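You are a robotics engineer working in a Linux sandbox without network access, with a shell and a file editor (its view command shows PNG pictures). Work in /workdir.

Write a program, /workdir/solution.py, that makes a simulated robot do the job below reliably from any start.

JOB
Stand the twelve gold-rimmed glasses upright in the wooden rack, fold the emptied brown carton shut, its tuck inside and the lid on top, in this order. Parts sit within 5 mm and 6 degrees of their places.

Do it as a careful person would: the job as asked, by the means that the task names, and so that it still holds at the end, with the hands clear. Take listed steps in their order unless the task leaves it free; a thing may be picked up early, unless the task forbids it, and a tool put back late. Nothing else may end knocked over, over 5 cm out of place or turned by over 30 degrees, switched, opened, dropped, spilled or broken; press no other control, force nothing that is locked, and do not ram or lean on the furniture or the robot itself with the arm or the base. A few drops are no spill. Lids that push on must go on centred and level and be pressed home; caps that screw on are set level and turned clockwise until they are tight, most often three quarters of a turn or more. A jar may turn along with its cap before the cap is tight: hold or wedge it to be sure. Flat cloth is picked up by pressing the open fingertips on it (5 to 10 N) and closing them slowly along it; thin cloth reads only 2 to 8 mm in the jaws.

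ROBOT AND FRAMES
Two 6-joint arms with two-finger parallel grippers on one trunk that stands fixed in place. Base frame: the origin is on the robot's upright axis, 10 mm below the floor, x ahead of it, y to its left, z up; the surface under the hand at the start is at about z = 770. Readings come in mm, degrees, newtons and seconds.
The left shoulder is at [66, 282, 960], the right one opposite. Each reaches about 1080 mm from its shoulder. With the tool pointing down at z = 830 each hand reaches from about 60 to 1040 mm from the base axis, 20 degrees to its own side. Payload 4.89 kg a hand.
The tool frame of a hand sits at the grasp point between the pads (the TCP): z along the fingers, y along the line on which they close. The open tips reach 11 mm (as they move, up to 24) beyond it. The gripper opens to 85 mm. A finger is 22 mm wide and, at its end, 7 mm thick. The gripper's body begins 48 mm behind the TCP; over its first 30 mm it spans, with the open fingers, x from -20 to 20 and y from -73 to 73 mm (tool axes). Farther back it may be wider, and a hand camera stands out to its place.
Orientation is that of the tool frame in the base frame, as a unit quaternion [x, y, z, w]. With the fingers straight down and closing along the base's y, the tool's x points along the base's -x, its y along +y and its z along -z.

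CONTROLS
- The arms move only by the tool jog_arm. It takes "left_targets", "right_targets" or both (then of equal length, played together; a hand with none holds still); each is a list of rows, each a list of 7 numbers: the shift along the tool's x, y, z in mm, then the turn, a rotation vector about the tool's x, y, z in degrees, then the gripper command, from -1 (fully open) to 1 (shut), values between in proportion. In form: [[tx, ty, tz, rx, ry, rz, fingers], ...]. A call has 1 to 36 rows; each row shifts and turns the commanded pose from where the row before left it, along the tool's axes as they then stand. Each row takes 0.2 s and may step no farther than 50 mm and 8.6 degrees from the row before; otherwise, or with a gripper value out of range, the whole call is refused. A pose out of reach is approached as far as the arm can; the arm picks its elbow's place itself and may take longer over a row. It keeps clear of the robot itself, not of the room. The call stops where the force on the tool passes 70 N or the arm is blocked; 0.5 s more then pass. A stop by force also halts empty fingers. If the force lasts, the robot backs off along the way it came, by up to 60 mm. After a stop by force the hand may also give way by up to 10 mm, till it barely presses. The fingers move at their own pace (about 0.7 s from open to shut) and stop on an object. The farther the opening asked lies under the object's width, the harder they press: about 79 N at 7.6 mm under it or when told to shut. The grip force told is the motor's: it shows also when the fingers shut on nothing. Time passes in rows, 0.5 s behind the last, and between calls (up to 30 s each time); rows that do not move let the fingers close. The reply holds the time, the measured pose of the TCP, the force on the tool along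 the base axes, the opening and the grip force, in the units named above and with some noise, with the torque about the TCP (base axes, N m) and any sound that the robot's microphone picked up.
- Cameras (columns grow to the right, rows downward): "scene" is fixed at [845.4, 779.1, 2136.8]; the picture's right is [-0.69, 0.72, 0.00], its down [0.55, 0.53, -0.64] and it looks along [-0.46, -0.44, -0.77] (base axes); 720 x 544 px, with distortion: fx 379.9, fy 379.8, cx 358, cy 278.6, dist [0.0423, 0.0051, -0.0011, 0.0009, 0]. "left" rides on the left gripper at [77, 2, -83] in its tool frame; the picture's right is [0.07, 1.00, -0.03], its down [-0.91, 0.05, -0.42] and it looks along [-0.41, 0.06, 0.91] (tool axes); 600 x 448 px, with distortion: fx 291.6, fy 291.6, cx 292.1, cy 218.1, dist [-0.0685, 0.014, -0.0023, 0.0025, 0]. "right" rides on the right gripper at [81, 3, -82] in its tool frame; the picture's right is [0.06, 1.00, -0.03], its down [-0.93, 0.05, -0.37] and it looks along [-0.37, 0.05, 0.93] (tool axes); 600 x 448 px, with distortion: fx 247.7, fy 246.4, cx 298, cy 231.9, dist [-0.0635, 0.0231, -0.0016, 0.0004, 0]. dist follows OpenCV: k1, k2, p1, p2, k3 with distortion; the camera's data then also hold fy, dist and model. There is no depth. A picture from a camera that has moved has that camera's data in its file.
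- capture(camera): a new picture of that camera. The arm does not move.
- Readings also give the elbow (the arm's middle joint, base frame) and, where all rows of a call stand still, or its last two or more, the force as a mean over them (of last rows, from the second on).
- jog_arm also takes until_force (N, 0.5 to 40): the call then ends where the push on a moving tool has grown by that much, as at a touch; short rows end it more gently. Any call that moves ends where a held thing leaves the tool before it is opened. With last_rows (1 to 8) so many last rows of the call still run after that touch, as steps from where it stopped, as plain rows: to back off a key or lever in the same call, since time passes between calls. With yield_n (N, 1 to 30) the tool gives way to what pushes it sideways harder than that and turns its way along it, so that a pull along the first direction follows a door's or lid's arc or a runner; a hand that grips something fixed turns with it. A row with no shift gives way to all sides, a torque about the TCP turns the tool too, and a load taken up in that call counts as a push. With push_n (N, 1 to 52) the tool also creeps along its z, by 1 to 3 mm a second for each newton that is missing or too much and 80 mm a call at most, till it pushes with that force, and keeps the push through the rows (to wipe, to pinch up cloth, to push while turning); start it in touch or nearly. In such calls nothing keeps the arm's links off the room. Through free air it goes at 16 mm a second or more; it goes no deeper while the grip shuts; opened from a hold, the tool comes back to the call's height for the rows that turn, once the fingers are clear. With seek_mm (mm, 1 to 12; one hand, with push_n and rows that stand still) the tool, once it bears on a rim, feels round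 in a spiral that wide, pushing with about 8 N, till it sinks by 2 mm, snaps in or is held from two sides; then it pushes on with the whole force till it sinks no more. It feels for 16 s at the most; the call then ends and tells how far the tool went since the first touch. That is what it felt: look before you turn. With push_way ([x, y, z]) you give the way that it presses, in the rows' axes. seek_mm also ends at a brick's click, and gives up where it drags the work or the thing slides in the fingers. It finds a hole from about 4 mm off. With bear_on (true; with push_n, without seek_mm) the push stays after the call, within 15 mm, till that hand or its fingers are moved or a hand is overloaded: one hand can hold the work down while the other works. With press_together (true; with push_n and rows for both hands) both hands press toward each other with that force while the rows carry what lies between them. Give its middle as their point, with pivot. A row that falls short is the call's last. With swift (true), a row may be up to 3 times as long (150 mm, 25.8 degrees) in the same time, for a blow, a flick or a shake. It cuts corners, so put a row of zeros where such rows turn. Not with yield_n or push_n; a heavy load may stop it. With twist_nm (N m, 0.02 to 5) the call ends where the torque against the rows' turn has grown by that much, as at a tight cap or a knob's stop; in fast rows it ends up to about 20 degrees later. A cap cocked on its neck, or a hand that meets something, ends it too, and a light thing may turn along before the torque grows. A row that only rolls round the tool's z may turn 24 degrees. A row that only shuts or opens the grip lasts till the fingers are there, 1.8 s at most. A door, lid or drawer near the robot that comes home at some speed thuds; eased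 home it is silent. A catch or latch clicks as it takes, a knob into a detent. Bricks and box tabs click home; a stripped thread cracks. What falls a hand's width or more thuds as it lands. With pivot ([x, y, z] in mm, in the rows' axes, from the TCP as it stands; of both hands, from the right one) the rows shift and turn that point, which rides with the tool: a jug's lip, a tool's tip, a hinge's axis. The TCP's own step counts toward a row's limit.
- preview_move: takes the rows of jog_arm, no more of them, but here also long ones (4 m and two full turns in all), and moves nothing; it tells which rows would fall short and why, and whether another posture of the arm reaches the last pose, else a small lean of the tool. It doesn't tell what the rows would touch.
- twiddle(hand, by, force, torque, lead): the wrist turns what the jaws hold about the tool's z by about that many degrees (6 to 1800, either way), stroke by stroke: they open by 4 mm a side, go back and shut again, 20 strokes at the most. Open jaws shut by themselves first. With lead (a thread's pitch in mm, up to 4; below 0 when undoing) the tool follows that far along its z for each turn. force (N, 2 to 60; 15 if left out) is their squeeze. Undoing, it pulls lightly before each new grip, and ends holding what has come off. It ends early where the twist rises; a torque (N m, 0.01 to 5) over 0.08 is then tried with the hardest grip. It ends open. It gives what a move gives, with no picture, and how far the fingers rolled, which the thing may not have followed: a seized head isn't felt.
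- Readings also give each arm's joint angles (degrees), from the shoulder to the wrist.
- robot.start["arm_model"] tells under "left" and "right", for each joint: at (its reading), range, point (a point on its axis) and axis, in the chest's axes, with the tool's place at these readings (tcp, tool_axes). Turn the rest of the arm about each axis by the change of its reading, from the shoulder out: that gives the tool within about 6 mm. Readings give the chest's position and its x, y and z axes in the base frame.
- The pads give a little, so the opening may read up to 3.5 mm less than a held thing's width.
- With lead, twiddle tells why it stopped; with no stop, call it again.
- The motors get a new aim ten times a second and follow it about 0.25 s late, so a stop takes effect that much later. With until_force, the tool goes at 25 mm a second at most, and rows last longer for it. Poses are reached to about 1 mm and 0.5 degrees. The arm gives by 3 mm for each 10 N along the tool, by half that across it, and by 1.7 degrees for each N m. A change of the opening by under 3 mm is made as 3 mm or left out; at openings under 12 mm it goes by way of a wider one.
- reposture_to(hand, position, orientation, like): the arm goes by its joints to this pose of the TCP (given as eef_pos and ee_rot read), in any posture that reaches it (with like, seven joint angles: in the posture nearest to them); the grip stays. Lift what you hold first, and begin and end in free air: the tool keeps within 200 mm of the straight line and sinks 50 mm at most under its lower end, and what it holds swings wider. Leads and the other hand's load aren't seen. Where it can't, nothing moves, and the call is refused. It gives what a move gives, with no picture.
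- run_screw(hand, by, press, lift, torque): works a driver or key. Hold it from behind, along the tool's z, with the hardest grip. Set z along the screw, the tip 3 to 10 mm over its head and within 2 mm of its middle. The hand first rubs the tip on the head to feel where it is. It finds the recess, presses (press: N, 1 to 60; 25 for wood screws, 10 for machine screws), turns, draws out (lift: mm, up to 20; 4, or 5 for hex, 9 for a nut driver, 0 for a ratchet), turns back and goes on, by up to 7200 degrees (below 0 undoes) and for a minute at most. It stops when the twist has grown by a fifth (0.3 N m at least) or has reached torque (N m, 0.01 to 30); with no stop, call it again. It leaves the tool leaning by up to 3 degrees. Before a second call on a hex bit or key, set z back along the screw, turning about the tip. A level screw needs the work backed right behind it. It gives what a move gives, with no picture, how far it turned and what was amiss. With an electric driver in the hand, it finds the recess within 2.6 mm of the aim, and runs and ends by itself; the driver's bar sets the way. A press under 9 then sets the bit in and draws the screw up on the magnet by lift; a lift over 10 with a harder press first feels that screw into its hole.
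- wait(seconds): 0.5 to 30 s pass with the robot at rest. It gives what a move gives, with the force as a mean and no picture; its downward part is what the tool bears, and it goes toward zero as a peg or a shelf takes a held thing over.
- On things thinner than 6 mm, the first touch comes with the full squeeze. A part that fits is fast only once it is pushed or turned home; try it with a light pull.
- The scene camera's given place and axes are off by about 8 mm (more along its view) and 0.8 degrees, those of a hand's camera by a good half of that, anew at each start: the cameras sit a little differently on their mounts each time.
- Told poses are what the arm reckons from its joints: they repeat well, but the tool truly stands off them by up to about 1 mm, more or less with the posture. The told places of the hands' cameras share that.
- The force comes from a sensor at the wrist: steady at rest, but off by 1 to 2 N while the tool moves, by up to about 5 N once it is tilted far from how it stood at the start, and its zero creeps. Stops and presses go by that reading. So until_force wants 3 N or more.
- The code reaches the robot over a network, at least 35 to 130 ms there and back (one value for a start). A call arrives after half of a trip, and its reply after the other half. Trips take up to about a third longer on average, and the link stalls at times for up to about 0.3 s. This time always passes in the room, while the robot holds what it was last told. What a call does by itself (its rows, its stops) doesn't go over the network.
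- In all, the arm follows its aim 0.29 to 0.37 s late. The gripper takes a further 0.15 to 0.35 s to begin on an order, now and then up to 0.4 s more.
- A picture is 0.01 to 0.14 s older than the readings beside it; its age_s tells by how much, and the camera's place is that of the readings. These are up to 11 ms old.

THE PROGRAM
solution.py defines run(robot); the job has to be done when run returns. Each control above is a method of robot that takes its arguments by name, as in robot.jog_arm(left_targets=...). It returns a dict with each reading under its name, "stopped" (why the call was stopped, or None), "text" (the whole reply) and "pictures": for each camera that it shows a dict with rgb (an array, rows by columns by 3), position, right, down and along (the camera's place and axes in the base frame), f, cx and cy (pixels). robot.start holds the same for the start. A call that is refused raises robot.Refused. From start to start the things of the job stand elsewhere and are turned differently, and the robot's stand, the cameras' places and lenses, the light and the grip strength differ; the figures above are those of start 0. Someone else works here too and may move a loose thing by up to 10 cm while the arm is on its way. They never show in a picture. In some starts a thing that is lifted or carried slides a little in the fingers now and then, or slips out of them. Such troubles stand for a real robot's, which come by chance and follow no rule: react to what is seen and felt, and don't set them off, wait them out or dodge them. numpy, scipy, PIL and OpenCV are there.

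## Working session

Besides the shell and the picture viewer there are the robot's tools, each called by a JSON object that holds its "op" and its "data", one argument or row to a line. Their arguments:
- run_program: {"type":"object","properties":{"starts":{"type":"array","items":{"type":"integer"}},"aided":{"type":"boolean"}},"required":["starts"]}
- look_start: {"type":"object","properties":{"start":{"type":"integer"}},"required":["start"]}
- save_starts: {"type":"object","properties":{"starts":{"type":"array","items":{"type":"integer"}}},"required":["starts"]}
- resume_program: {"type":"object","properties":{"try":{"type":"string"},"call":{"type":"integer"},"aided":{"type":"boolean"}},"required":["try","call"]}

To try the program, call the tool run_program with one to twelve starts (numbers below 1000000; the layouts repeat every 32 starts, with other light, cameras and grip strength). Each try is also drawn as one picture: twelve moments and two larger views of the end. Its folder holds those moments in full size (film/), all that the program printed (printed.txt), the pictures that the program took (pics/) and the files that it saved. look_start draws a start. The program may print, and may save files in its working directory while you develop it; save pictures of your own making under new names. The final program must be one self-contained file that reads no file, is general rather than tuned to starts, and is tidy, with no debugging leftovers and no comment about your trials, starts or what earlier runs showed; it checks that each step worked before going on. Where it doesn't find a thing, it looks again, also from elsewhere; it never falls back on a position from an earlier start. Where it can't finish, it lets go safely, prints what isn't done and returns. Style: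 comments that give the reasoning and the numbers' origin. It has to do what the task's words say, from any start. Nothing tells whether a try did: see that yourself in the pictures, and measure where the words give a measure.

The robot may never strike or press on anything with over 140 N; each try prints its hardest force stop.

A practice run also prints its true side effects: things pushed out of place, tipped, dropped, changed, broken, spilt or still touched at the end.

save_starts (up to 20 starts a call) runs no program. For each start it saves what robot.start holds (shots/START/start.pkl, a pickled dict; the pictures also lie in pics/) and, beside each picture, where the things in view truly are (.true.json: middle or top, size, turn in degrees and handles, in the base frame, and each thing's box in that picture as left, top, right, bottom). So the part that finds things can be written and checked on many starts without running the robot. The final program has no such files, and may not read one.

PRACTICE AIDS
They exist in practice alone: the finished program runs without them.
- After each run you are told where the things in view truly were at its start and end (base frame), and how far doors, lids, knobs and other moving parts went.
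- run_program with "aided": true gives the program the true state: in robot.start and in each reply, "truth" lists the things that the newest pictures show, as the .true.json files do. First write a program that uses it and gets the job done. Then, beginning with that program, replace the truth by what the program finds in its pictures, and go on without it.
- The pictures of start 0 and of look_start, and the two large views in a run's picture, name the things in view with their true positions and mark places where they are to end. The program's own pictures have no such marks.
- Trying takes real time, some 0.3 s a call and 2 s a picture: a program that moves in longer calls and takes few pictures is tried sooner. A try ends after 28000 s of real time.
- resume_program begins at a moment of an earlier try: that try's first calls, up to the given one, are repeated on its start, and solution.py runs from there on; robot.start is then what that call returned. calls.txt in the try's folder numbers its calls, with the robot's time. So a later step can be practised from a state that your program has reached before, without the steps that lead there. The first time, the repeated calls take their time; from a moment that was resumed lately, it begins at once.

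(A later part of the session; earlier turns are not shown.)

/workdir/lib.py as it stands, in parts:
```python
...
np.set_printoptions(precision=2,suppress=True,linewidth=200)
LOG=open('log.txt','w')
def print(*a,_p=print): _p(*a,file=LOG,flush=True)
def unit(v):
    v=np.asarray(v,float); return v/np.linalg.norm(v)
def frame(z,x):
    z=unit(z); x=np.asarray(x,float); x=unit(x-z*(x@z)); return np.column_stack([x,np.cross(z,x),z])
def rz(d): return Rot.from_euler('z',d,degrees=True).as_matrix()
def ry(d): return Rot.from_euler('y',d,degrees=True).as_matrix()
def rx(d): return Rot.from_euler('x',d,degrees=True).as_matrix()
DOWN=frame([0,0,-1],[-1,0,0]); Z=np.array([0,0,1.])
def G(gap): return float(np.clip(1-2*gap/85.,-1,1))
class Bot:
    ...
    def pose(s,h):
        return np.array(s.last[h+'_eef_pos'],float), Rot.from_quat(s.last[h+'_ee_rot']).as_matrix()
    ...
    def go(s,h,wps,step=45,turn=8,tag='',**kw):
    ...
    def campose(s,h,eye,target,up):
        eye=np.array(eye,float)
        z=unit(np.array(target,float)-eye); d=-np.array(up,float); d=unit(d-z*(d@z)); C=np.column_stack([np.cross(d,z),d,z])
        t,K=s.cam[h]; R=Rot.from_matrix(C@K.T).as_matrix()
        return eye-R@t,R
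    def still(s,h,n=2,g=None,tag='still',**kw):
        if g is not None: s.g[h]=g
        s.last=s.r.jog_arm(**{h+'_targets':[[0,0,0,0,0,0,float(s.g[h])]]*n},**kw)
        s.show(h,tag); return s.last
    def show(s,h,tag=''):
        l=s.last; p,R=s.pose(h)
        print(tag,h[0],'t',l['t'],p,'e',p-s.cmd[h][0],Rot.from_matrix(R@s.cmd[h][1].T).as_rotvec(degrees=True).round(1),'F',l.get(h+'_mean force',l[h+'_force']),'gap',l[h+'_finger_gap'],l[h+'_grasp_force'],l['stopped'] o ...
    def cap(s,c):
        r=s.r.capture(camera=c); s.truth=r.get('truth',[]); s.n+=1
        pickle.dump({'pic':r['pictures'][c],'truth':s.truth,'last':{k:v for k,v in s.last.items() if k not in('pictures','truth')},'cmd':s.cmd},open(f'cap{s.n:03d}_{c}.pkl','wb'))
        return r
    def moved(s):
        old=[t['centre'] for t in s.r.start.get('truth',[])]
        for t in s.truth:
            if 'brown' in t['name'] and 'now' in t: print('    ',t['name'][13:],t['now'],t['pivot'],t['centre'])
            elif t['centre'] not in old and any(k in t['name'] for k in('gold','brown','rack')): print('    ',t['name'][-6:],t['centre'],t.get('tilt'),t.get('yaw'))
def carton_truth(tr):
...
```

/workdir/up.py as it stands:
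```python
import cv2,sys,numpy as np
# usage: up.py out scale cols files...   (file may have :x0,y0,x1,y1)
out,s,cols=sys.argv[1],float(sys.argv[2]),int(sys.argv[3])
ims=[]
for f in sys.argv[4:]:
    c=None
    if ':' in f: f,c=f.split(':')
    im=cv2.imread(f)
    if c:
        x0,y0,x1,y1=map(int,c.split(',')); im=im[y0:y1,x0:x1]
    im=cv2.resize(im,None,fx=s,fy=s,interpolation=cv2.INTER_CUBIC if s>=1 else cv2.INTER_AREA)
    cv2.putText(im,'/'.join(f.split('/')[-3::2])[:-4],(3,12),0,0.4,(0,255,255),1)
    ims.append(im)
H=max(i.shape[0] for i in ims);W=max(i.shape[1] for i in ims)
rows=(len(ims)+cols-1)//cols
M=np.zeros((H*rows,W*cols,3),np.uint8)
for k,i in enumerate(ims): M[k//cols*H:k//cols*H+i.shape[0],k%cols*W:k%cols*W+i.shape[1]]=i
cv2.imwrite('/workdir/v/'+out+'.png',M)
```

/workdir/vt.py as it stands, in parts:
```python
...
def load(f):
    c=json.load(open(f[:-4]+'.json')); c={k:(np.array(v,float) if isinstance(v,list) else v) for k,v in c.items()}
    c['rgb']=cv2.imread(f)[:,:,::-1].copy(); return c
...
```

View /workdir/v/a.png

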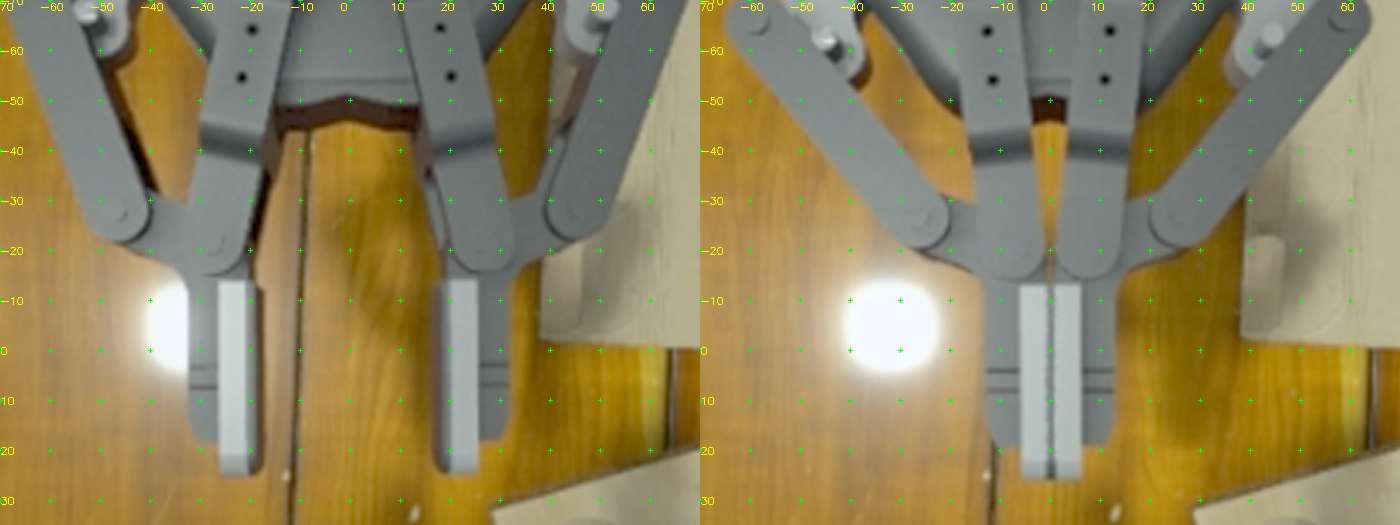

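```bash
cd /workdir; cat > kin.py <<'E'
class Kin:
    def __init__(s,start,h):
        m=start['arm_model'][h]; k=[0,1,3,4,5,6]
        s.at=np.radians(m['at'])[k]; s.rng=np.array(m['range'])[k]; s.pt=np.array(m['point'])[k]+start['chest position']; s.ax=np.array([unit(m['axis'][i]) for i in k])
        s.tcp=np.array(m['tcp'])+start['chest position']; s.R=Rot.from_matrix(np.array(m['tool_axes']).T).as_matrix()
    def fk(s,q):
        R=np.eye(3);t=np.zeros(3);P=[];A=[]
        Rs=Rot.from_rotvec(s.ax*(np.radians(q)-s.at)[:,None]).as_matrix()
        for i in range(6):
            P.append(R@s.pt[i]+t);A.append(R@s.ax[i])
            t=t+R@(s.pt[i]-Rs[i]@s.pt[i]);R=R@Rs[i]
        return R@s.tcp+t,R@s.R,np.array(P),np.array(A)
    def ik(s,p,R,q):
        q=np.array(q,float)
        for it in range(60):
            x,Q,P,A=s.fk(q)
            e=np.r_[(p-x)/300,Rot.from_matrix(R@Q.T).as_rotvec()]
            if np.linalg.norm(e)<1e-3: return q,True
            J=np.vstack([np.cross(A,x-P).T/300,A.T])
            dq=np.degrees(np.linalg.solve(J.T@J+1e-3*np.eye(6),J.T@e))
            q+=dq*min(1,15/np.abs(dq).max()); q[2]=max(q[2],2)
        return q,False
E
cat > off.py <<'E'
import builtins,os
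src=open('/workdir/lib.py').read().replace("LOG=open('log.txt','w')","import sys;LOG=sys.stdout")
exec(src); exec(open('/workdir/kin.py').read())
def shot(s):
    st=pickle.load(open(f'/workdir/shots/{s}/start.pkl','rb'));th={}
    for c in ['scene','left','right']:
        for t in json.load(open(f'/workdir/shots/{s}/pics/000_{c}.true.json'))['things']: th[t['name'],tuple(t['centre'])]=t
    return st,list(th.values())
E
python3 - <<'E'
exec(open('/workdir/off.py').read())
rows=[]
for s in range(32):
    st,tr=shot(s); K=Kin(st,'left'); KR=Kin(st,'right')
    c,yaw,pitch,(z0,z1)=carton_truth(tr)
    g=[t for t in tr if 'gold' in t['name']]; ct=[t for t in tr if t['name']=='brown carton'][0]; rk=[t for t in tr if 'rack' in t['name']][0]
    sc=rk['size'][0]/255
    rows.append([sc,pitch[0]/sc,pitch[1]/sc,g[0]['size'][0]/sc,g[0]['size'][2]/sc,*np.array(ct['size'])/sc,*np.array(rk['size'])/sc,np.mean([t['foot_top_z'][1] for t in g])-z1,np.mean([t['foot_top_z'][0] for t in g])-z0,(z1-z0)/sc])
    def cell(i,j,z): return np.array([*(c+rz(yaw)@[pitch[0]*(i-1),pitch[1]*(j-1.5),0])[:2],z])
    o=[]
    for a in (-45,45):
        d=rz(yaw+a)@[1,0,0]; R=frame(d-Z,d+Z)
        q,ok=K.ik(cell(2,0,z1+90),R,[10,40,70,150,90,-3*a]); o.append((q.round(0),ok))
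    q,ok=K.ik(cell(2,1,z1+80),rz(yaw)@DOWN,[10,40,70,110,90,0])
    far=max(np.linalg.norm((np.array(rk['centre'])+rz(rk['yaw']+90)@[62*sc,v*93*sc,0])[:2]-[60,-420]) for v in(-1,1))
    print(s,round(yaw),*o[0],*o[1],'vert',q[2].round(),ok,'rack far',far.round())
print(np.mean(rows,0),np.std(rows,0))
E
```

```text
0 -3 [  6.  44.  83. 163.  62. 148.] True [  25.   52.   62.  136.  131. -121.] True vert 45.0 True rack far 790.0
1 -17 [ -1.  45.  77. 147.  51. 126.] True [  18.   49.   74.  157.  121. -144.] True vert 41.0 True rack far 893.0
2 -11 [  5.  47.  76. 155.  57. 139.] True [  23.   54.   63.  145.  127. -132.] True vert 36.0 True rack far 861.0
3 -4 [ 13.  47.  78. 165.  66. 154.] True [  31.   58.   51.  126.  132. -114.] True vert 40.0 True rack far 764.0
4 5 [ -3.  40.  90. 166.  61. 147.] True [  16.   48.   71.  140.  131. -121.] True vert 57.0 True rack far 930.0
5 1 [  7.  43.  85. 166.  65. 152.] True [  25.   53.   61.  131.  132. -116.] True vert 49.0 True rack far 784.0
6 -5 [ -2.  39.  93. 163.  56. 138.] True [  18.   45.   80.  153.  127. -131.] True vert 62.0 True rack far 856.0
7 0 [  3.  37.  97. 170.  62. 147.] True [  23.   45.   78.  143.  131. -120.] True vert 66.0 True rack far 792.0
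8 6 [  5.  45.  84. 168.  67. 154.] True [  22.   55.   57.  128.  133. -113.] True vert 48.0 True rack far 861.0
9 1 [  9.  33. 105. 178.  66. 154.] True [  29.   42.   82.  137.  133. -110.] True vert 77.0 True rack far 711.0
10 12 [ -2.  41.  89. 170.  66. 153.] True [  16.   51.   65.  132.  132. -114.] True vert 56.0 True rack far 898.0
11 -23 [  6.  47.  72. 145.  52. 128.] True [  25.   51.   68.  153.  121. -143.] True vert 31.0 True rack far 843.0
12 0 [  2.  41.  87. 165.  61. 147.] True [  21.   49.   68.  139.  130. -122.] True vert 53.0 True rack far 857.0
13 18 [  3.  34. 104. 180.  73. 162.] True [ 21.  44.  74. 124. 135. -99.] True vert 75.0 True rack far 799.0
14 0 [  7.  48.  75. 162.  64. 150.] True [  24.   59.   51.  129.  131. -119.] True vert 33.0 True rack far 824.0
15 -18 [  7.  50.  68. 147.  54. 134.] True [  25.   55.   59.  145.  124. -138.] True vert 17.0 True rack far 846.0
16 6 [ -3.  38.  96. 171.  62. 147.] True [  17.   45.   78.  143.  131. -120.] True vert 66.0 True rack far 847.0
17 9 [  9.  51.  69. 162.  71. 160.] True [  24.   69.   27.  108.  134. -107.] True vert 18.0 True rack far 879.0
18 -9 [  5.  51.  70. 154.  57. 140.] True [  23.   58.   54.  140.  127. -131.] True vert 21.0 True rack far 852.0
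19 -3 [  9.  52.  69. 159.  64. 150.] True [  26.   64.   42.  126.  131. -120.] True vert 15.0 True rack far 829.0
20 -14 [ 13.  46.  80. 160.  59. 144.] True [  32.   53.   62.  140.  129. -126.] True vert 42.0 True rack far 770.0
21 7 [  5.  41.  90. 172.  68. 156.] True [  23.   51.   64.  129.  133. -110.] True vert 58.0 True rack far 834.0
22 3 [  6.  45.  83. 167.  66. 153.] True [  24.   55.   58.  130.  132. -115.] True vert 47.0 True rack far 805.0
23 -6 [  2.  47.  77. 157.  58. 142.] True [  21.   54.   61.  142.  128. -129.] True vert 37.0 True rack far 872.0
24 -4 [  1.  45.  80. 159.  58. 142.] True [  20.   52.   65.  143.  128. -129.] True vert 43.0 True rack far 890.0
25 -6 [  0.  42.  86. 161.  57. 139.] True [  20.   48.   73.  149.  127. -130.] True vert 53.0 True rack far 868.0
26 3 [ -1.  34. 101. 171.  61. 147.] True [  20.   41.   83.  144.  131. -119.] True vert 72.0 True rack far 835.0
27 -25 [ 11.  46.  78. 151.  52. 130.] True [  30.   50.   72.  155.  123. -140.] True vert 42.0 True rack far 763.0
28 8 [  8.  44.  83. 168.  70. 158.] True [  25.   57.   52.  121.  134. -107.] True vert 46.0 True rack far 782.0
29 -9 [  4.  47.  76. 156.  57. 140.] True [  23.   54.   62.  143.  127. -131.] True vert 36.0 True rack far 883.0
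30 -11 [ -3.  47.  77. 152.  53. 131.] True [  16.   51.   70.  154.  123. -140.] True vert 40.0 True rack far 954.0
31 -11 [ -2.  31. 105. 165.  53. 132.] True [  21.   37.   96.  162.  126. -134.] True vert 78.0 True rack far 838.0
[  1.02  52.81  51.3   45.8   63.34 207.18 163.4   65.27 255.   193.18  17.98   0.12   2.03  65.35] [0.04 0.1  0.08 0.3  0.28 0.42 0.35 0.26 0.   0.35 0.28 0.33 0.3  0.46]
```

```bash
cd /workdir; cat > e4.py <<'E'
def tip(g): return 11+np.sqrt(57.5**2-(g/2-5.5)**2)-44
def run(robot):
    b=Bot(robot); h='left'
    c,yaw,pitch,(z0,z1)=carton_truth(robot.start['truth']); z1=834.6
    def cell(i,j,z): return np.array([*(c+rz(yaw)@[pitch[0]*(i-1),pitch[1]*(j-1.5),0])[:2],z])
    d=rz(yaw-44)@[1,0,0]; R=frame(d-Z,d+Z)
    off=R@[-11,0,tip(39)]
    b.go(h,[([650,250,1000],rz(60)@DOWN,G(42)),(cell(2,0,z1+60)-off,R),(cell(2,0,z1+8)-off,R)])
    b.cap(h)
    b.go(h,[(cell(2,0,z1-10)-off,R)],step=1,until_force=3)
    b.still(h,2,G(39))
    b.go(h,[(cell(2,0,z1-11)-off,R)],step=1,until_force=3)
    print('depth',z1-(b.pose(h)[0]+off)[2])
    b.cap(h)
    b.still(h,3,G(33)); b.cap(h); b.moved()
    p=b.cmd[h][0]
    gc=R.T@(cell(2,0,z1-31.7)-p); ga=R.T@(-Z)   # glass centre and mouth direction in the tool
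    b.go(h,[(p+[0,0,85],R)],step=10); b.still(h); b.cap(h); b.moved()
    a=unit([0,-np.cos(np.radians(30)),np.sin(np.radians(30))]); H=np.array([500,50,z0+130])
    dd=np.array([0,1.,0]); R1=frame(dd-Z,dd+Z); R2=rx(-120)@R1
    print(R2@ga,a)
    b.go(h,[(H+[60,60,40]-rz(-110)@R@gc,rz(-110)@R),(H+[0,0,40]-rx(-45)@R1@gc,rx(-45)@R1)]);print(b.last['left_joint angles']); b.cap(h); b.moved()
    b.go(h,[(H-R2@gc,R2)]);print(b.last['left_joint angles']); b.cap(h); b.moved()
    RR=frame(-a,Z)
    b.go('right',[(H+a*120,RR,G(60))]);print(b.last['right_joint angles']); b.cap('right'); b.moved(); b.cap('scene')
    g=[t for t in b.truth if 'gold' in t['name'] and t['centre'][2]>850]
    if g: H=np.array(g[0]['centre'])
    b.go('right',[(H+a*(31.7+3),RR)],step=15); b.cap('right')
    b.still('right',3,G(43)); b.cap('right'); b.moved(); b.show('left')
    b.still(h,2,G(55)); b.go(h,[(b.cmd[h][0]-a*50,R2),([600,300,1000],DOWN)])
    b.cap('right'); b.moved()
    rk=[t for t in robot.start['truth'] if 'rack' in t['name']][0]
    P=np.array(rk['centre'])+rz(rk['yaw']+90)@[0,31,0]; P[2]=rk['foot_top_z'][1]
    RD=rz(rk['yaw']+90+45)@DOWN
    b.go('right',[(P+[0,0,120],RD),(P+[0,0,63+3+8],RD)]); b.cap('right'); b.moved()
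    b.go('right',[(P+[0,0,63+3-16],RD)],step=2,until_force=4); b.cap('right'); b.moved()
    b.still('right',2,G(54)); b.go('right',[(P+[0,0,150],RD)]); b.cap('right'); b.moved()
E
cat lib.py e4.py > solution.py
```

```text
(no output)
```

{"op": "run_program", "data": {
  "starts": [0],
  "aided": true
}}

```text
start 0: the program ran to its end; ended at 53 s after 32 calls; force stops 0; side effects: none; picture: runs/006_start0/film.png
truly, at the start (base frame, mm): wooden glass rack middle [694.0, -105.0, 778.0], turned -74.0 degrees; gold-rimmed shot glass middle [853.0, 236.0, 803.0], turned -93.0 degrees; gold-rimmed shot glass middle [850.0, 185.0, 803.0], turned -93.0 degrees; gold-rimmed shot glass middle [848.0, 134.0, 803.0], turned -93.0 degrees; gold-rimmed shot glass middle [845.0, 82.0, 803.0], turned -93.0 degrees; gold-rimmed shot glass middle [800.0, 239.0, 803.0], turned -93.0 degrees; gold-rimmed shot glass middle [798.0, 188.0, 803.0], turned -93.0 degrees; gold-rimmed shot glass middle [795.0, 136.0, 803.0], turned -93.0 degrees; gold-rimmed shot glass middle [792.0, 85.0, 803.0], turned -93.0 degrees; gold-rimmed shot glass middle [748.0, 242.0, 803.0], turned -93.0 degrees; gold-rimmed shot glass middle [745.0, 190.0, 803.0], turned -93.0 degrees; gold-rimmed shot glass middle [742.0, 139.0, 803.0], turned -93.0 degrees; gold-rimmed shot glass middle [739.0, 88.0, 803.0], turned -93.0 degrees; brown carton middle [796.0, 162.0, 802.0], turned -93.0 degrees; kitchen scale tare button middle [664.0, 374.0, 789.0], slid to -0.0 (shut 0.0, open 2.0); brown carton slotted tuck middle [604.0, 172.0, 782.0], turned to 40.0 degrees (shut 0.0, open 80.0)
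truly, at the end (base frame, mm): wooden glass rack middle [694.0, -105.0, 778.0], turned -74.0 degrees; gold-rimmed shot glass middle [853.0, 236.0, 803.0], turned -93.0 degrees; gold-rimmed shot glass middle [850.0, 185.0, 803.0], turned -93.0 degrees; gold-rimmed shot glass middle [848.0, 134.0, 803.0], turned -93.0 degrees; gold-rimmed shot glass middle [670.0, -98.0, 808.0], turned 137.0 degrees; gold-rimmed shot glass middle [800.0, 239.0, 803.0], turned -93.0 degrees; gold-rimmed shot glass middle [798.0, 188.0, 803.0], turned -93.0 degrees; gold-rimmed shot glass middle [795.0, 137.0, 803.0], turned -93.0 degrees; gold-rimmed shot glass middle [792.0, 85.0, 803.0], turned -93.0 degrees; gold-rimmed shot glass middle [747.0, 242.0, 803.0], turned -93.0 degrees; gold-rimmed shot glass middle [745.0, 191.0, 803.0], turned -93.0 degrees; gold-rimmed shot glass middle [742.0, 139.0, 803.0], turned -93.0 degrees; gold-rimmed shot glass middle [739.0, 88.0, 803.0], turned -93.0 degrees; brown carton middle [796.0, 162.0, 802.0], turned -93.0 degrees; kitchen scale tare button middle [664.0, 374.0, 789.0], slid to -0.0 (shut 0.0, open 2.0); brown carton slotted tuck middle [604.0, 172.0, 782.0], turned to 40.0 degrees (shut 0.0, open 80.0)
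truly, parts that move: kitchen scale tare button slides from 0 (shut) to 2 (open) mm: -0 at the start, -0 to -0 on the way, -0 at the end; brown carton slotted tuck turns from 0 (shut) to 80 (open) degrees: 40 at the start, 40 to 40 on the way, 40 at the end; brown carton back wall turns from 0 (shut) to 90 (open) degrees: 40.1 at the start, 40.1 to 40.3 on the way, 40.3 at the end; brown carton lid turns from 0 (shut) to 100 (open) degrees: 60 at the start, 60 to 60 on the way, 60 at the end; brown carton top flap turns from 0 (shut) to 100 (open) degrees: 87.2 at the start, 87.2 to 87.2 on the way, 87.2 at the end
```

```bash
cd /workdir; D=$(ls -d runs/* | tail -1); cat $D/log.txt | grep -v "^     [tlbfs]" | cut -c1-200; python3 up.py a 0.6 4 $(ls $D/pics/*.png | tail -n +4 | grep -v scene)
```

```text
go l t 5.0 [838.8  88.5 866. ] e [-0.42  0.22 -0.48] [-0.2 -0.2  0.2] F [0.9, 0.7, -0.2] gap 41.4 0.0  
go l t 9.5 [838.9  88.7 849. ] e [-0.32  0.42  0.52] [-0.1 -0.2  0.1] F [0.7, 0.6, 2.4] gap 41.4 0.1  
still l t 11.4 [838.6  88.4 848.3] e [-0.62  0.12 -0.18] [0.2 0.  0.1] F [0.84, 0.8, 1.21] gap 38.8 0.0  
go l t 12.4 [838.6  88.4 848.1] e [-0.62  0.12  0.62] [0.3 0.  0.1] F [1.0, 0.5, 2.3] gap 38.8 0.3  
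depth 10.378724035585265
still l t 14.4 [838.4  88.5 848. ] e [-0.82  0.22  0.52] [-0.1  0.   0.1] F [1.16, 0.69, 2.85] gap 38.0 30.5  
      glass [795.0, 137.0, 803.0] 180 -93.0
      glass [747.0, 242.0, 803.0] 0 -93.0
      glass [745.0, 191.0, 803.0] 180 -93.0
      glass [740.0, 88.0, 803.0] 180 -93.0
go l t 17.1 [838.4  88.5 932.3] e [-0.82  0.22 -0.18] [0.1 0.1 0. ] F [0.8, 1.0, -1.1] gap 38.0 31.5  
still l t 18.3 [838.5  88.5 932.4] e [-0.72  0.22 -0.08] [0.1 0.1 0. ] F [0.79, 0.99, -1.25] gap 38.0 30.5  
      glass [844.0, 82.0, 887.0] 180 -93.0
      glass [795.0, 137.0, 803.0] 180 -93.0
      glass [747.0, 242.0, 803.0] 0 -93.0
      glass [745.0, 191.0, 803.0] 180 -93.0
[ 0.   -0.87  0.5 ] [ 0.   -0.87  0.5 ]
go l t 25.0 [499.1  76.3 976.3] e [-0.9   0.66 -0.11] [-0.1  0.1 -0.2] F [0.2, 0.1, -0.7] gap 38.0 30.7  
[24.1, 11.2, 0.0, 102.6, 113.7, 89.9, -66.0]
      glass [499.0, 49.0, 939.0] 135 34.0
      glass [795.0, 137.0, 803.0] 180 -93.0
      glass [747.0, 242.0, 803.0] 0 -93.0
      glass [745.0, 191.0, 803.0] 180 -93.0
go l t 28.1 [499.9  93.5 884. ] e [-0.1   0.73  0.08] [ 0.1 -0.  -0.1] F [1.7, 0.1, -1.0] gap 38.0 30.7  
[-5.4, 25.8, 0.0, 131.7, 138.1, 16.0, -110.2]
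      glass [500.0, 49.0, 901.0] 60 -26.0
      glass [795.0, 137.0, 803.0] 180 -93.0
      glass [747.0, 242.0, 803.0] 0 -93.0
      glass [745.0, 191.0, 803.0] 180 -93.0
go r t 31.9 [499.5 -54.  959.7] e [-0.5  -0.08  0.7 ] [ 0.1 -0.1 -0.1] F [-0.2, -2.7, 0.0] gap 60.4 0.0  
[2.9, 13.2, 0.0, 127.2, 145.7, 30.0, 95.9]
      glass [500.0, 49.0, 901.0] 60 -26.0
      glass [795.0, 137.0, 803.0] 180 -93.0
      glass [747.0, 242.0, 803.0] 0 -93.0
      glass [745.0, 191.0, 803.0] 180 -93.0
go r t 34.1 [500.1  19.1 918.9] e [0.1  0.15 0.55] [ 0.2 -0.1 -0. ] F [-0.3, -2.9, -0.1] gap 60.4 0.1  
still r t 36.1 [500.   19.1 918.9] e [0.   0.15 0.55] [ 0.2 -0.1  0. ] F [-0.4, -2.75, -0.11] gap 44.1 3.0  
      glass [500.0, 49.0, 901.0] 60 -25.0
      glass [795.0, 137.0, 803.0] 180 -93.0
      glass [747.0, 242.0, 803.0] 0 -93.0
      glass [745.0, 191.0, 803.0] 180 -93.0
 l t 36.1 [499.8  93.5 884.1] e [-0.2   0.73  0.18] [0.2 0.1 0. ] F [2.3, 0.31, -1.06] gap 37.6 30.4  
still l t 38.0 [499.8  93.4 884.1] e [-0.2   0.63  0.18] [ 0.2  0.1 -0. ] F [2.06, 0.22, -0.61] gap 55.5 0.0  
go l t 42.0 [ 599.6  300.5 1000.1] e [-0.4  0.5  0.1] [-0.1 -0.  -0.1] F [0.4, 0.1, -0.2] gap 55.5 0.1  
      glass [499.0, 46.0, 897.0] 53 -30.0
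      glass [795.0, 137.0, 803.0] 180 -93.0
      glass [747.0, 242.0, 803.0] 0 -93.0
      glass [745.0, 191.0, 803.0] 180 -93.0
go r t 47.3 [685.3 -75.4 860.6] e [-0.16 -0.2  -0.4 ] [-0.2  0.1 -0.3] F [0.1, -0.2, -0.8] gap 44.1 3.6  
      glass [689.0, -71.0, 826.0] 8 106.0
      glass [795.0, 137.0, 803.0] 180 -93.0
      glass [747.0, 242.0, 803.0] 0 -93.0
      glass [745.0, 191.0, 803.0] 180 -93.0
go r t 49.8 [684.7 -75.6 849. ] e [-0.76 -0.4   0.  ] [-0.2  0.1 -0.3] F [0.0, -0.1, -0.7] gap 43.7 2.5 stopped in row 9 (right hand): the force on the tool changed by as much as was asked; the comman
      glass [688.0, -72.0, 820.0] 10 106.0
      glass [795.0, 137.0, 803.0] 180 -93.0
      glass [747.0, 242.0, 803.0] 0 -93.0
      glass [745.0, 191.0, 803.0] 180 -93.0
still r t 51.6 [685.4 -74.8 849.3] e [-0.06  0.4   0.3 ] [-0.2  0.1 -0.3] F [-0.16, -0.33, -0.58] gap 54.3 0.1  
go r t 52.8 [684.9 -75.3 937.5] e [-0.56 -0.1   0.5 ] [-0.2  0.1 -0.3] F [0.4, -0.2, -0.4] gap 54.3 0.1  
      glass [670.0, -98.0, 808.0] 85 137.0
      glass [795.0, 137.0, 803.0] 180 -93.0
      glass [747.0, 242.0, 803.0] 0 -93.0
      glass [745.0, 191.0, 803.0] 180 -93.0
```

View /workdir/v/a.png

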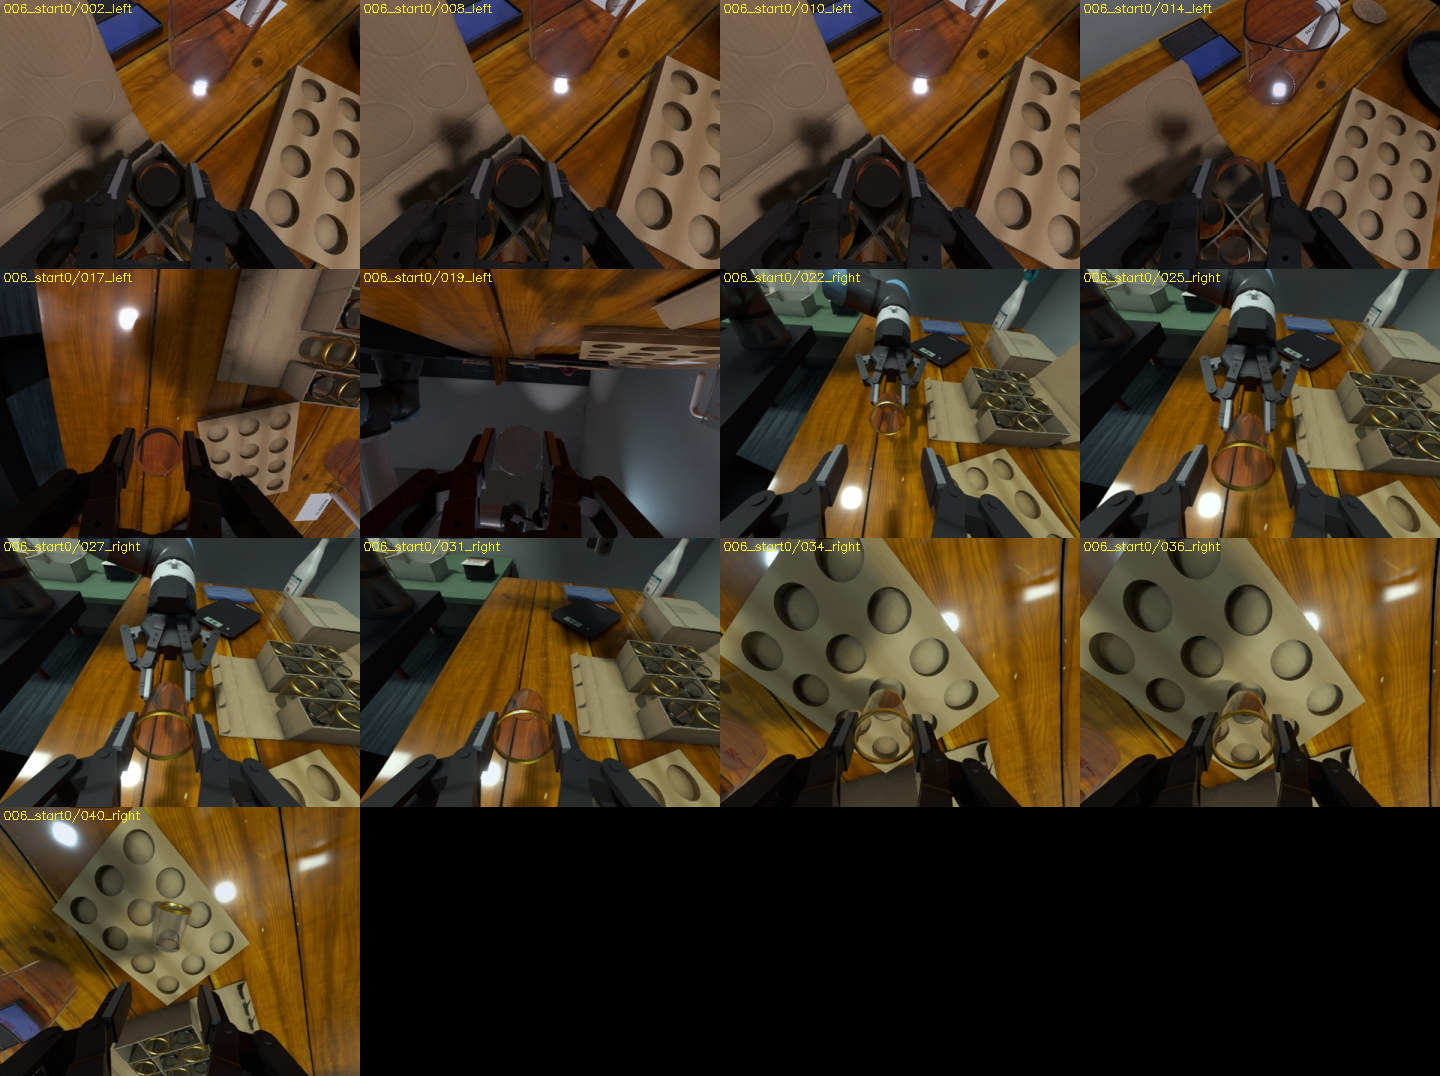

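```bash
cd /workdir; python3 - <<'E'
s=open('lib.py').read()
s=s.replace("elif t['centre'] not in old and","elif min([np.linalg.norm(np.array(t['centre'])-o) for o in old]+[9])>1.5 and")
s=s.replace("if 'brown' in t['name'] and 'now' in t: print(","if 'brown' in t['name'] and 'now' in t:\n                if hinges: print(").replace("def moved(s):","def moved(s,hinges=False):")
s+="def tip(g): return 11+np.sqrt(57.5**2-(g/2-5.5)**2)-44\n"
open('lib.py','w').write(s)
E
cat > e5.py <<'E'
def run(robot):
    b=Bot(robot); h='left'
    c,yaw,pitch,(z0,z1)=carton_truth(robot.start['truth']); z1=834.6
    def cell(i,j,z): return np.array([*(c+rz(yaw)@[pitch[0]*(i-1),pitch[1]*(j-1.5),0])[:2],z])
    R=rz(yaw)@DOWN
    b.go(h,[(cell(0,1,z1+40),R,G(4))])
    b.go(h,[(cell(0,1,z1+24-18),R)],until_force=4)
    for g in (12,18,24): b.still(h,1,G(g)); b.cap(h)
    b.go(h,[(cell(0,1,z1+24-18+85),R)],step=10); b.still(h); b.cap(h); b.moved()
    R2=rx(-45)@DOWN; H=np.array([500,50,z0+150]); a=R2[:,2]
    b.go(h,[(H-a*(31.7+6),R2)]); b.cap(h); b.moved()
    g=[t for t in b.truth if 'gold' in t['name'] and t['centre'][2]>850]
    if not g: return
    H=np.array(g[0]['centre'])
    RR=frame([0,1,-0.7],Z); P=H+a*22
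    b.go('right',[(P-RR[:,2]*80,RR,G(55)),(P-RR[:,2]*12,RR)])
    b.still('right',1,G(32)); b.cap('right'); b.moved()
    rim=H-a*31.7
    for depth,g in [(18,24),(18,16),(18,30),(12,16),(12,24),(12,30),(25,16),(25,24),(25,30),(30,20),(30,26)]:
        b.still(h,1,G(3)); b.go(h,[(rim+a*(depth-24),R2)],step=5); f0=np.array(b.still(h,3)['left_mean force'])
        b.still(h,1,G(g)); o=[np.round((b.still(h,2)['left_mean force']-f0)@a,1)]; gap=b.last['left_finger_gap']; b.cap(h)
        for k in range(6):
            b.go(h,[(b.cmd[h][0]-a*1.0,R2)]); o.append(np.round((b.last['left_force']-f0)@a,1))
        print('RES',depth,g,gap,np.array(o))
E
cat lib.py e5.py > solution.py
```

```text
(no output)
```

{"op": "run_program", "data": {
  "starts": [0],
  "aided": true
}}

```text
start 0: the program ran to its end; ended at 186 s after 148 calls; force stops 0; side effects: dozen glass02 is still touched; picture: runs/007_start0/film.png
truly, at the start (base frame, mm): wooden glass rack middle [694.0, -105.0, 778.0], turned -74.0 degrees; gold-rimmed shot glass middle [853.0, 236.0, 803.0], turned -93.0 degrees; gold-rimmed shot glass middle [850.0, 185.0, 803.0], turned -93.0 degrees; gold-rimmed shot glass middle [848.0, 134.0, 803.0], turned -93.0 degrees; gold-rimmed shot glass middle [845.0, 82.0, 803.0], turned -93.0 degrees; gold-rimmed shot glass middle [800.0, 239.0, 803.0], turned -93.0 degrees; gold-rimmed shot glass middle [798.0, 188.0, 803.0], turned -93.0 degrees; gold-rimmed shot glass middle [795.0, 136.0, 803.0], turned -93.0 degrees; gold-rimmed shot glass middle [792.0, 85.0, 803.0], turned -93.0 degrees; gold-rimmed shot glass middle [748.0, 242.0, 803.0], turned -93.0 degrees; gold-rimmed shot glass middle [745.0, 190.0, 803.0], turned -93.0 degrees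; gold-rimmed shot glass middle [742.0, 139.0, 803.0], turned -93.0 degrees; gold-rimmed shot glass middle [739.0, 88.0, 803.0], turned -93.0 degrees; brown carton middle [796.0, 162.0, 802.0], turned -93.0 degrees; kitchen scale tare button middle [664.0, 374.0, 789.0], slid to -0.0 (shut 0.0, open 2.0); brown carton slotted tuck middle [604.0, 172.0, 782.0], turned to 40.0 degrees (shut 0.0, open 80.0)
truly, at the end (base frame, mm): wooden glass rack middle [694.0, -105.0, 778.0], turned -74.0 degrees; gold-rimmed shot glass middle [853.0, 236.0, 803.0], turned -93.0 degrees; gold-rimmed shot glass middle [850.0, 185.0, 803.0], turned -93.0 degrees; gold-rimmed shot glass middle [848.0, 134.0, 803.0], turned -93.0 degrees; gold-rimmed shot glass middle [845.0, 82.0, 803.0], turned -93.0 degrees; gold-rimmed shot glass middle [800.0, 239.0, 803.0], turned -93.0 degrees; gold-rimmed shot glass middle [798.0, 188.0, 803.0], turned -93.0 degrees; gold-rimmed shot glass middle [795.0, 136.0, 803.0], turned -93.0 degrees; gold-rimmed shot glass middle [792.0, 85.0, 803.0], turned -93.0 degrees; gold-rimmed shot glass middle [747.0, 242.0, 803.0], turned -93.0 degrees; gold-rimmed shot glass middle [745.0, 190.0, 803.0], turned -93.0 degrees; gold-rimmed shot glass middle [502.0, 51.0, 920.0], turned -90.0 degrees; gold-rimmed shot glass middle [739.0, 88.0, 803.0], turned -93.0 degrees; brown carton middle [796.0, 162.0, 802.0], turned -93.0 degrees; brown carton slotted tuck middle [604.0, 172.0, 782.0], turned to 40.0 degrees (shut 0.0, open 80.0); brown carton top flap middle [623.0, 171.0, 773.0], turned to 87.2 degrees (shut 0.0, open 100.0)
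truly, parts that move: kitchen scale tare button slides from 0 (shut) to 2 (open) mm: -0 at the start, -0 to -0 on the way, -0 at the end; brown carton slotted tuck turns from 0 (shut) to 80 (open) degrees: 40 at the start, 40 to 40 on the way, 40 at the end; brown carton front wall turns from 0 (shut) to 90 (open) degrees: 90 at the start, 90 to 90 on the way, 90 at the end; brown carton top flap turns from 0 (shut) to 100 (open) degrees: 87.1 at the start, 87.1 to 87.2 on the way, 87.2 at the end; brown carton lid turns from 0 (shut) to 100 (open) degrees: 60 at the start, 60 to 60 on the way, 60 at the end
```

```bash
cd /workdir; D=$(ls -d runs/* | tail -1); head -14 $D/log.txt | cut -c1-200; grep RES $D/log.txt; python3 up.py a 1 6 $(ls $D/pics/*.png | tail -n +4 | grep left | sed 's/$/:170,170,410,410/')
```

```text
go l t 2.2 [741.3 138.7 873.7] e [-0.84 -0.44 -0.9 ] [0.1 0.2 0.2] F [0.2, 0.4, 0.5] gap 3.4 0.0  
go l t 4.3 [742.1 139.4 840.7] e [-0.04  0.26  0.1 ] [-0.   0.   0.2] F [0.4, 0.1, 0.6] gap 3.4 0.0  
still l t 5.7 [742.1 139.4 841. ] e [-0.04  0.26  0.4 ] [-0.   0.   0.2] F [0.29, 0.18, 0.98] gap 11.8 0.0  
still l t 7.3 [741.7 139.3 841.6] e [-0.44  0.16  1.  ] [-0.   0.   0.2] F [0.31, 0.19, 2.06] gap 18.2 0.1  
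still l t 9.4 [741.9 139.4 841. ] e [-0.24  0.26  0.4 ] [0.  0.1 0.2] F [0.45, 0.27, 2.22] gap 22.4 0.1  
go l t 12.2 [741.5 139.3 925.3] e [-0.64  0.16 -0.3 ] [0.  0.1 0.2] F [-0.1, 0.4, -0.9] gap 22.4 0.0  
still l t 13.3 [741.5 139.3 925.1] e [-0.64  0.16 -0.5 ] [0.  0.1 0.2] F [-0.2, 0.46, -0.91] gap 22.4 0.0  
      glass [743.0, 139.0, 887.0] 0 -93.0
go l t 15.5 [500.   76.8 945. ] e [ 0.    0.14 -0.66] [-0.  -0.2  0.2] F [1.5, 0.6, -1.1] gap 22.4 0.1  
      glass [502.0, 49.0, 918.0] 45 -90.0
go r t 19.4 [501.5  23.4 909.3] e [-0.5  -0.21 -0.03] [0.1 0.1 0.2] F [0.1, -2.4, 0.1] gap 55.1 0.1  
still r t 21.2 [501.5  23.3 909.3] e [-0.5  -0.31 -0.03] [0.1 0.1 0.2] F [-0.04, -2.55, 0.05] gap 39.9 61.6  
      glass [501.0, 49.0, 918.0] 45 -90.0
still l t 23.0 [499.9  76.8 944.8] e [-0.1   0.14 -0.86] [-0.   0.1  0.1] F [1.53, 0.57, -0.39] gap 3.4 0.1  
RES 18 24 23.9 [-1.1  0.7  3.2  3.1  3.3  2.9  3.1]
RES 18 16 16.0 [-1.1  0.6  3.3  3.5  3.6  3.2  3.1]
RES 18 30 30.4 [1.  1.7 1.7 1.9 1.7 2.2 1.8]
RES 12 16 15.6 [-1.   1.2  2.5  2.6 -0.2  0.  -0.3]
RES 12 24 24.7 [-0.1  1.1  2.8  2.3  0.2  0.1 -0.3]
RES 12 30 28.9 [-0.4  1.7  1.7 -1.1 -0.5 -0.9 -0.3]
RES 25 16 14.8 [-1.2 -0.8  0.9  3.3  4.5  6.   6.9]
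RES 25 24 19.8 [-0.7 -0.2  1.4  3.9  4.7  6.1  8.3]
RES 25 30 19.8 [-1.5 -0.4  2.5  4.2  5.8  7.1  8.7]
RES 30 20 11.0 [-1.3 -0.5  1.1  4.   5.1  6.   8. ]
RES 30 26 9.9 [-0.8 -0.5  2.9  4.2  5.7  7.1  8.2]
```

View /workdir/v/a.png

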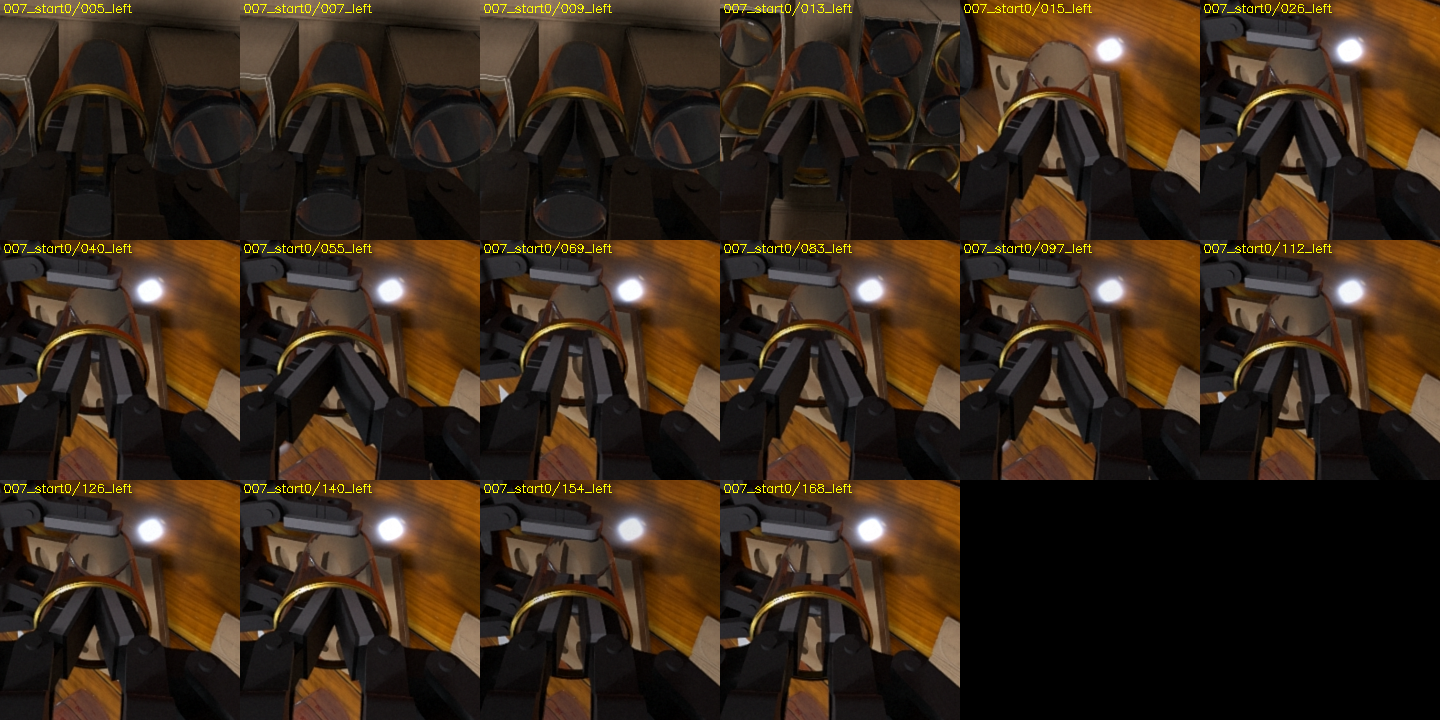

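```bash
cd /workdir; cat > e6.py <<'E'
def run(robot):
    b=Bot(robot); L,Rt='left','right'
    c,yaw,pitch,(z0,z1)=carton_truth(robot.start['truth']); sc=pitch[1]/51.3; GH=63.3*sc; z1=c[2]+GH/2
    T={t['name']:t for t in robot.start['truth']}; c0=np.array(T['brown carton']['centre']); y0=T['brown carton']['yaw']
    def cap(h,tag=''):
        b.cap(h); print('CAP',b.n,h,tag)
        for t in b.truth:
            if 'gold' not in t['name']:
                if t['name'] in T and 'size' in t and np.linalg.norm(np.subtract(t['centre'],T[t['name']]['centre']))>1.5: print('MOVED',t['name'],T[t['name']]['centre'],T[t['name']]['yaw'],t['centre'],t['yaw'])
                T[t['name']]=t
    def near(p):
        g=sorted([t for t in b.truth if 'gold' in t['name']],key=lambda t:np.linalg.norm(t['centre']-p))
        if not g: print('NOGLASS'); return None
        d=np.array(g[0]['centre'])-p
        print('  glass off',d,'tilt',g[0]['tilt'],'ODD' if np.linalg.norm(d)>3 else ''); return g[0]
    def cell(i,j,z):
        dy=T['brown carton']['yaw']-y0; dc=T['brown carton']['centre']-c0
        if np.linalg.norm(dc)<1.5: dc=0
        if abs(dy)<1.5: dy=0
        return np.array([*(c+dc+rz(yaw+dy)@[pitch[0]*(i-1),pitch[1]*(j-1.5),0])[:2],z])
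    def pocket(i,j):
        rk=T['wooden glass rack']; P=np.array(rk['centre'])+rz(rk['yaw']+90)@[62*sc*(i-1),62*sc*(j-1.5),0]; P[2]=z0+18*sc; return P
    b.go(L,[b.campose(L,[620,220,1200],[740,200,760],[-1,0,0])]); cap(L,'survey')
    b.go(Rt,[b.campose(Rt,[580,-150,1200],[700,-120,760],[-1,0,0])]); cap(Rt,'survey')
    C=cell(1,1.5,z1); K=pocket(1,1.5)
    b.go(Rt,[([450,-300,1000],DOWN)])
    for h,O,views in((L,C,[(-20,0,0),(-20,0,80),(10,0,-60),(35,0,-135)]),(Rt,K,[(-20,0,0),(-20,0,-80),(10,0,60),(35,0,135)])):
        for lean,_,az in views:
            R=rz(az)@ry(lean)@DOWN; t,Kc=b.cam[h]; ray=R@Kc@unit([0,-0.22,1])
            b.go(h,[(O-ray*(250 if h==L else 270)-R@t,R)]); print(b.last[h+'_joint angles']); cap(h,'calib')
        b.go(h,[([500,300,1000],rz(-120)@DOWN) if h==L else ([480,-200,1000],rz(-90)@DOWN)])
    P=sorted([(i,j) for i in range(3) for j in range(4)],key=lambda k:-np.linalg.norm(pocket(*k)[:2]-[60,420]))
    PR=sorted(P[:6],key=lambda k:-np.linalg.norm(pocket(*k)[:2]-[60,-420])); PL=P[6:]
    cells=[(i,j) for i in (2,1,0) for j in range(4)]
    for (i,j),pk in zip([k for k in cells if sum(k)%2==0],PR):
        print('FLIP',i,j,pk)
        d=rz(yaw+44)@[1,0,0]; R=frame(d-Z,d+Z); off=R@[-11,0,tip(39)]; W=36.5*sc
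        b.go(L,[(cell(i,j,z1+60)-off,R,G(W+6)),(cell(i,j,z1+35)-off,R)]); cap(L,'over')
        b.go(L,[(cell(i,j,z1+3)-off,R)])
        b.go(L,[(cell(i,j,z1-10.5*sc)-off,R)],step=2,until_force=3)
        p=b.pose(L)[0]; print('depth',z1-(p+off)[2])
        b.still(L,1,G(W-5))
        gc=R.T@(cell(i,j,z1-GH/2)-p)
        b.go(L,[(b.cmd[L][0]+[0,0,GH+20],R)],step=12); cap(L,'lifted'); near(b.pose(L)[0]+R@gc)
        up=20; a=rx(-up)@[0,-1,0]; H=np.array([470,20,z0+130])
        dd=np.array([0,1.,0]); R1=frame(dd-Z,dd+Z); R2=rx(-90-up)@R1
        b.go(L,[(H+[0,0,20]-rx(-60)@R1@gc,rx(-60)@R1),(H-R2@gc,R2)])
        RR=rx(-20)@frame(-a,Z)
        b.go(Rt,[(H+a*(GH/2)-RR[:,2]*60,RR,G(60))]); cap(Rt,'offer'); g=near(H)
        if g is None or np.linalg.norm(g['centre']-H)>15:
            print('LOST'); cap('scene'); b.moved(); b.go(Rt,[([480,-200,1000],rz(-90)@DOWN)]); continue
        H=np.array(g['centre'])
        b.go(Rt,[(H+a*(GH/2)-RR[:,2]*5,RR)],step=15)
        b.still(Rt,1,G(45*sc-6)); b.still(L,1,G(W+14))
        b.go(L,[(b.cmd[L][0]-R2[:,2]*50,R2),([520,300,980],R)])
        q=b.pose(Rt)[0]; foot=RR.T@(H-a*GH/2-q)
        RD=rz(T['wooden glass rack']['yaw']+90+45)@ry(-20)@DOWN
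        b.go(Rt,[(pocket(*pk)+[0,0,GH+10]-RD@foot,RD)]); cap(Rt,'carry'); near(pocket(*pk)+[0,0,GH*1.5+10])
        b.go(Rt,[(pocket(*pk)+[0,0,6]-RD@foot,RD)],step=20); cap(Rt,'hover'); g=near(pocket(*pk)+[0,0,GH*.5+6])
        b.go(Rt,[(pocket(*pk)+[0,0,-18]-RD@foot,RD)],step=3,until_force=4); print('sunk',pocket(*pk)[2]-(b.pose(Rt)[0]+RD@foot)[2])
        b.still(Rt,1,G(45*sc+9)); b.go(Rt,[(b.cmd[Rt][0]+[0,0,90],RD)]); cap(Rt,'placed'); near(pocket(*pk)+[0,0,GH*.5-10])
        b.go(Rt,[([480,-200,1000],rz(-90)@DOWN)])
    b.go(Rt,[([420,-350,1000],rz(-90)@DOWN)])
    for (i,j),pk in zip([k for k in cells if sum(k)%2==1],PL):
        print('UP',i,j,pk)
        R=rz(yaw)@DOWN
        b.go(L,[(cell(i,j,z1+60),R,G(3))]); cap(L,'over')
        b.go(L,[(cell(i,j,z1+27),R)]);b.go(L,[(cell(i,j,z1-6),R)],step=5,until_force=4)
        b.still(L,1,G(45.8*sc-28)); foot=R.T@(cell(i,j,z1-GH)-b.pose(L)[0])
        b.go(L,[(b.cmd[L][0]+[0,0,GH+12],R)],step=12)
        b.go(L,[(np.r_[pocket(*pk)[:2],b.cmd[L][0][2]],R)]); cap(L,'carry'); near(b.pose(L)[0]+R@foot+Z*GH/2)
        b.go(L,[(pocket(*pk)+[0,0,6]-R@foot,R)],step=20); cap(L,'hover'); g=near(pocket(*pk)+[0,0,GH*.5+6])
        b.go(L,[(pocket(*pk)+[0,0,-18]-R@foot,R)],step=3,until_force=4); print('sunk',pocket(*pk)[2]-(b.pose(L)[0]+R@foot)[2])
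        b.still(L,1,1); b.go(L,[(b.cmd[L][0]+[0,0,70],R)],step=20); cap(L,'placed'); near(pocket(*pk)+[0,0,GH*.5-10])
    b.go(L,[b.campose(L,C+[-100,0,260],C+[20,0,0],[-1,0,0])+(-1,)]); cap(L,'empty'); cap('scene'); b.moved(True)
E
cat lib.py e6.py > solution.py
```

```text
(no output)
```

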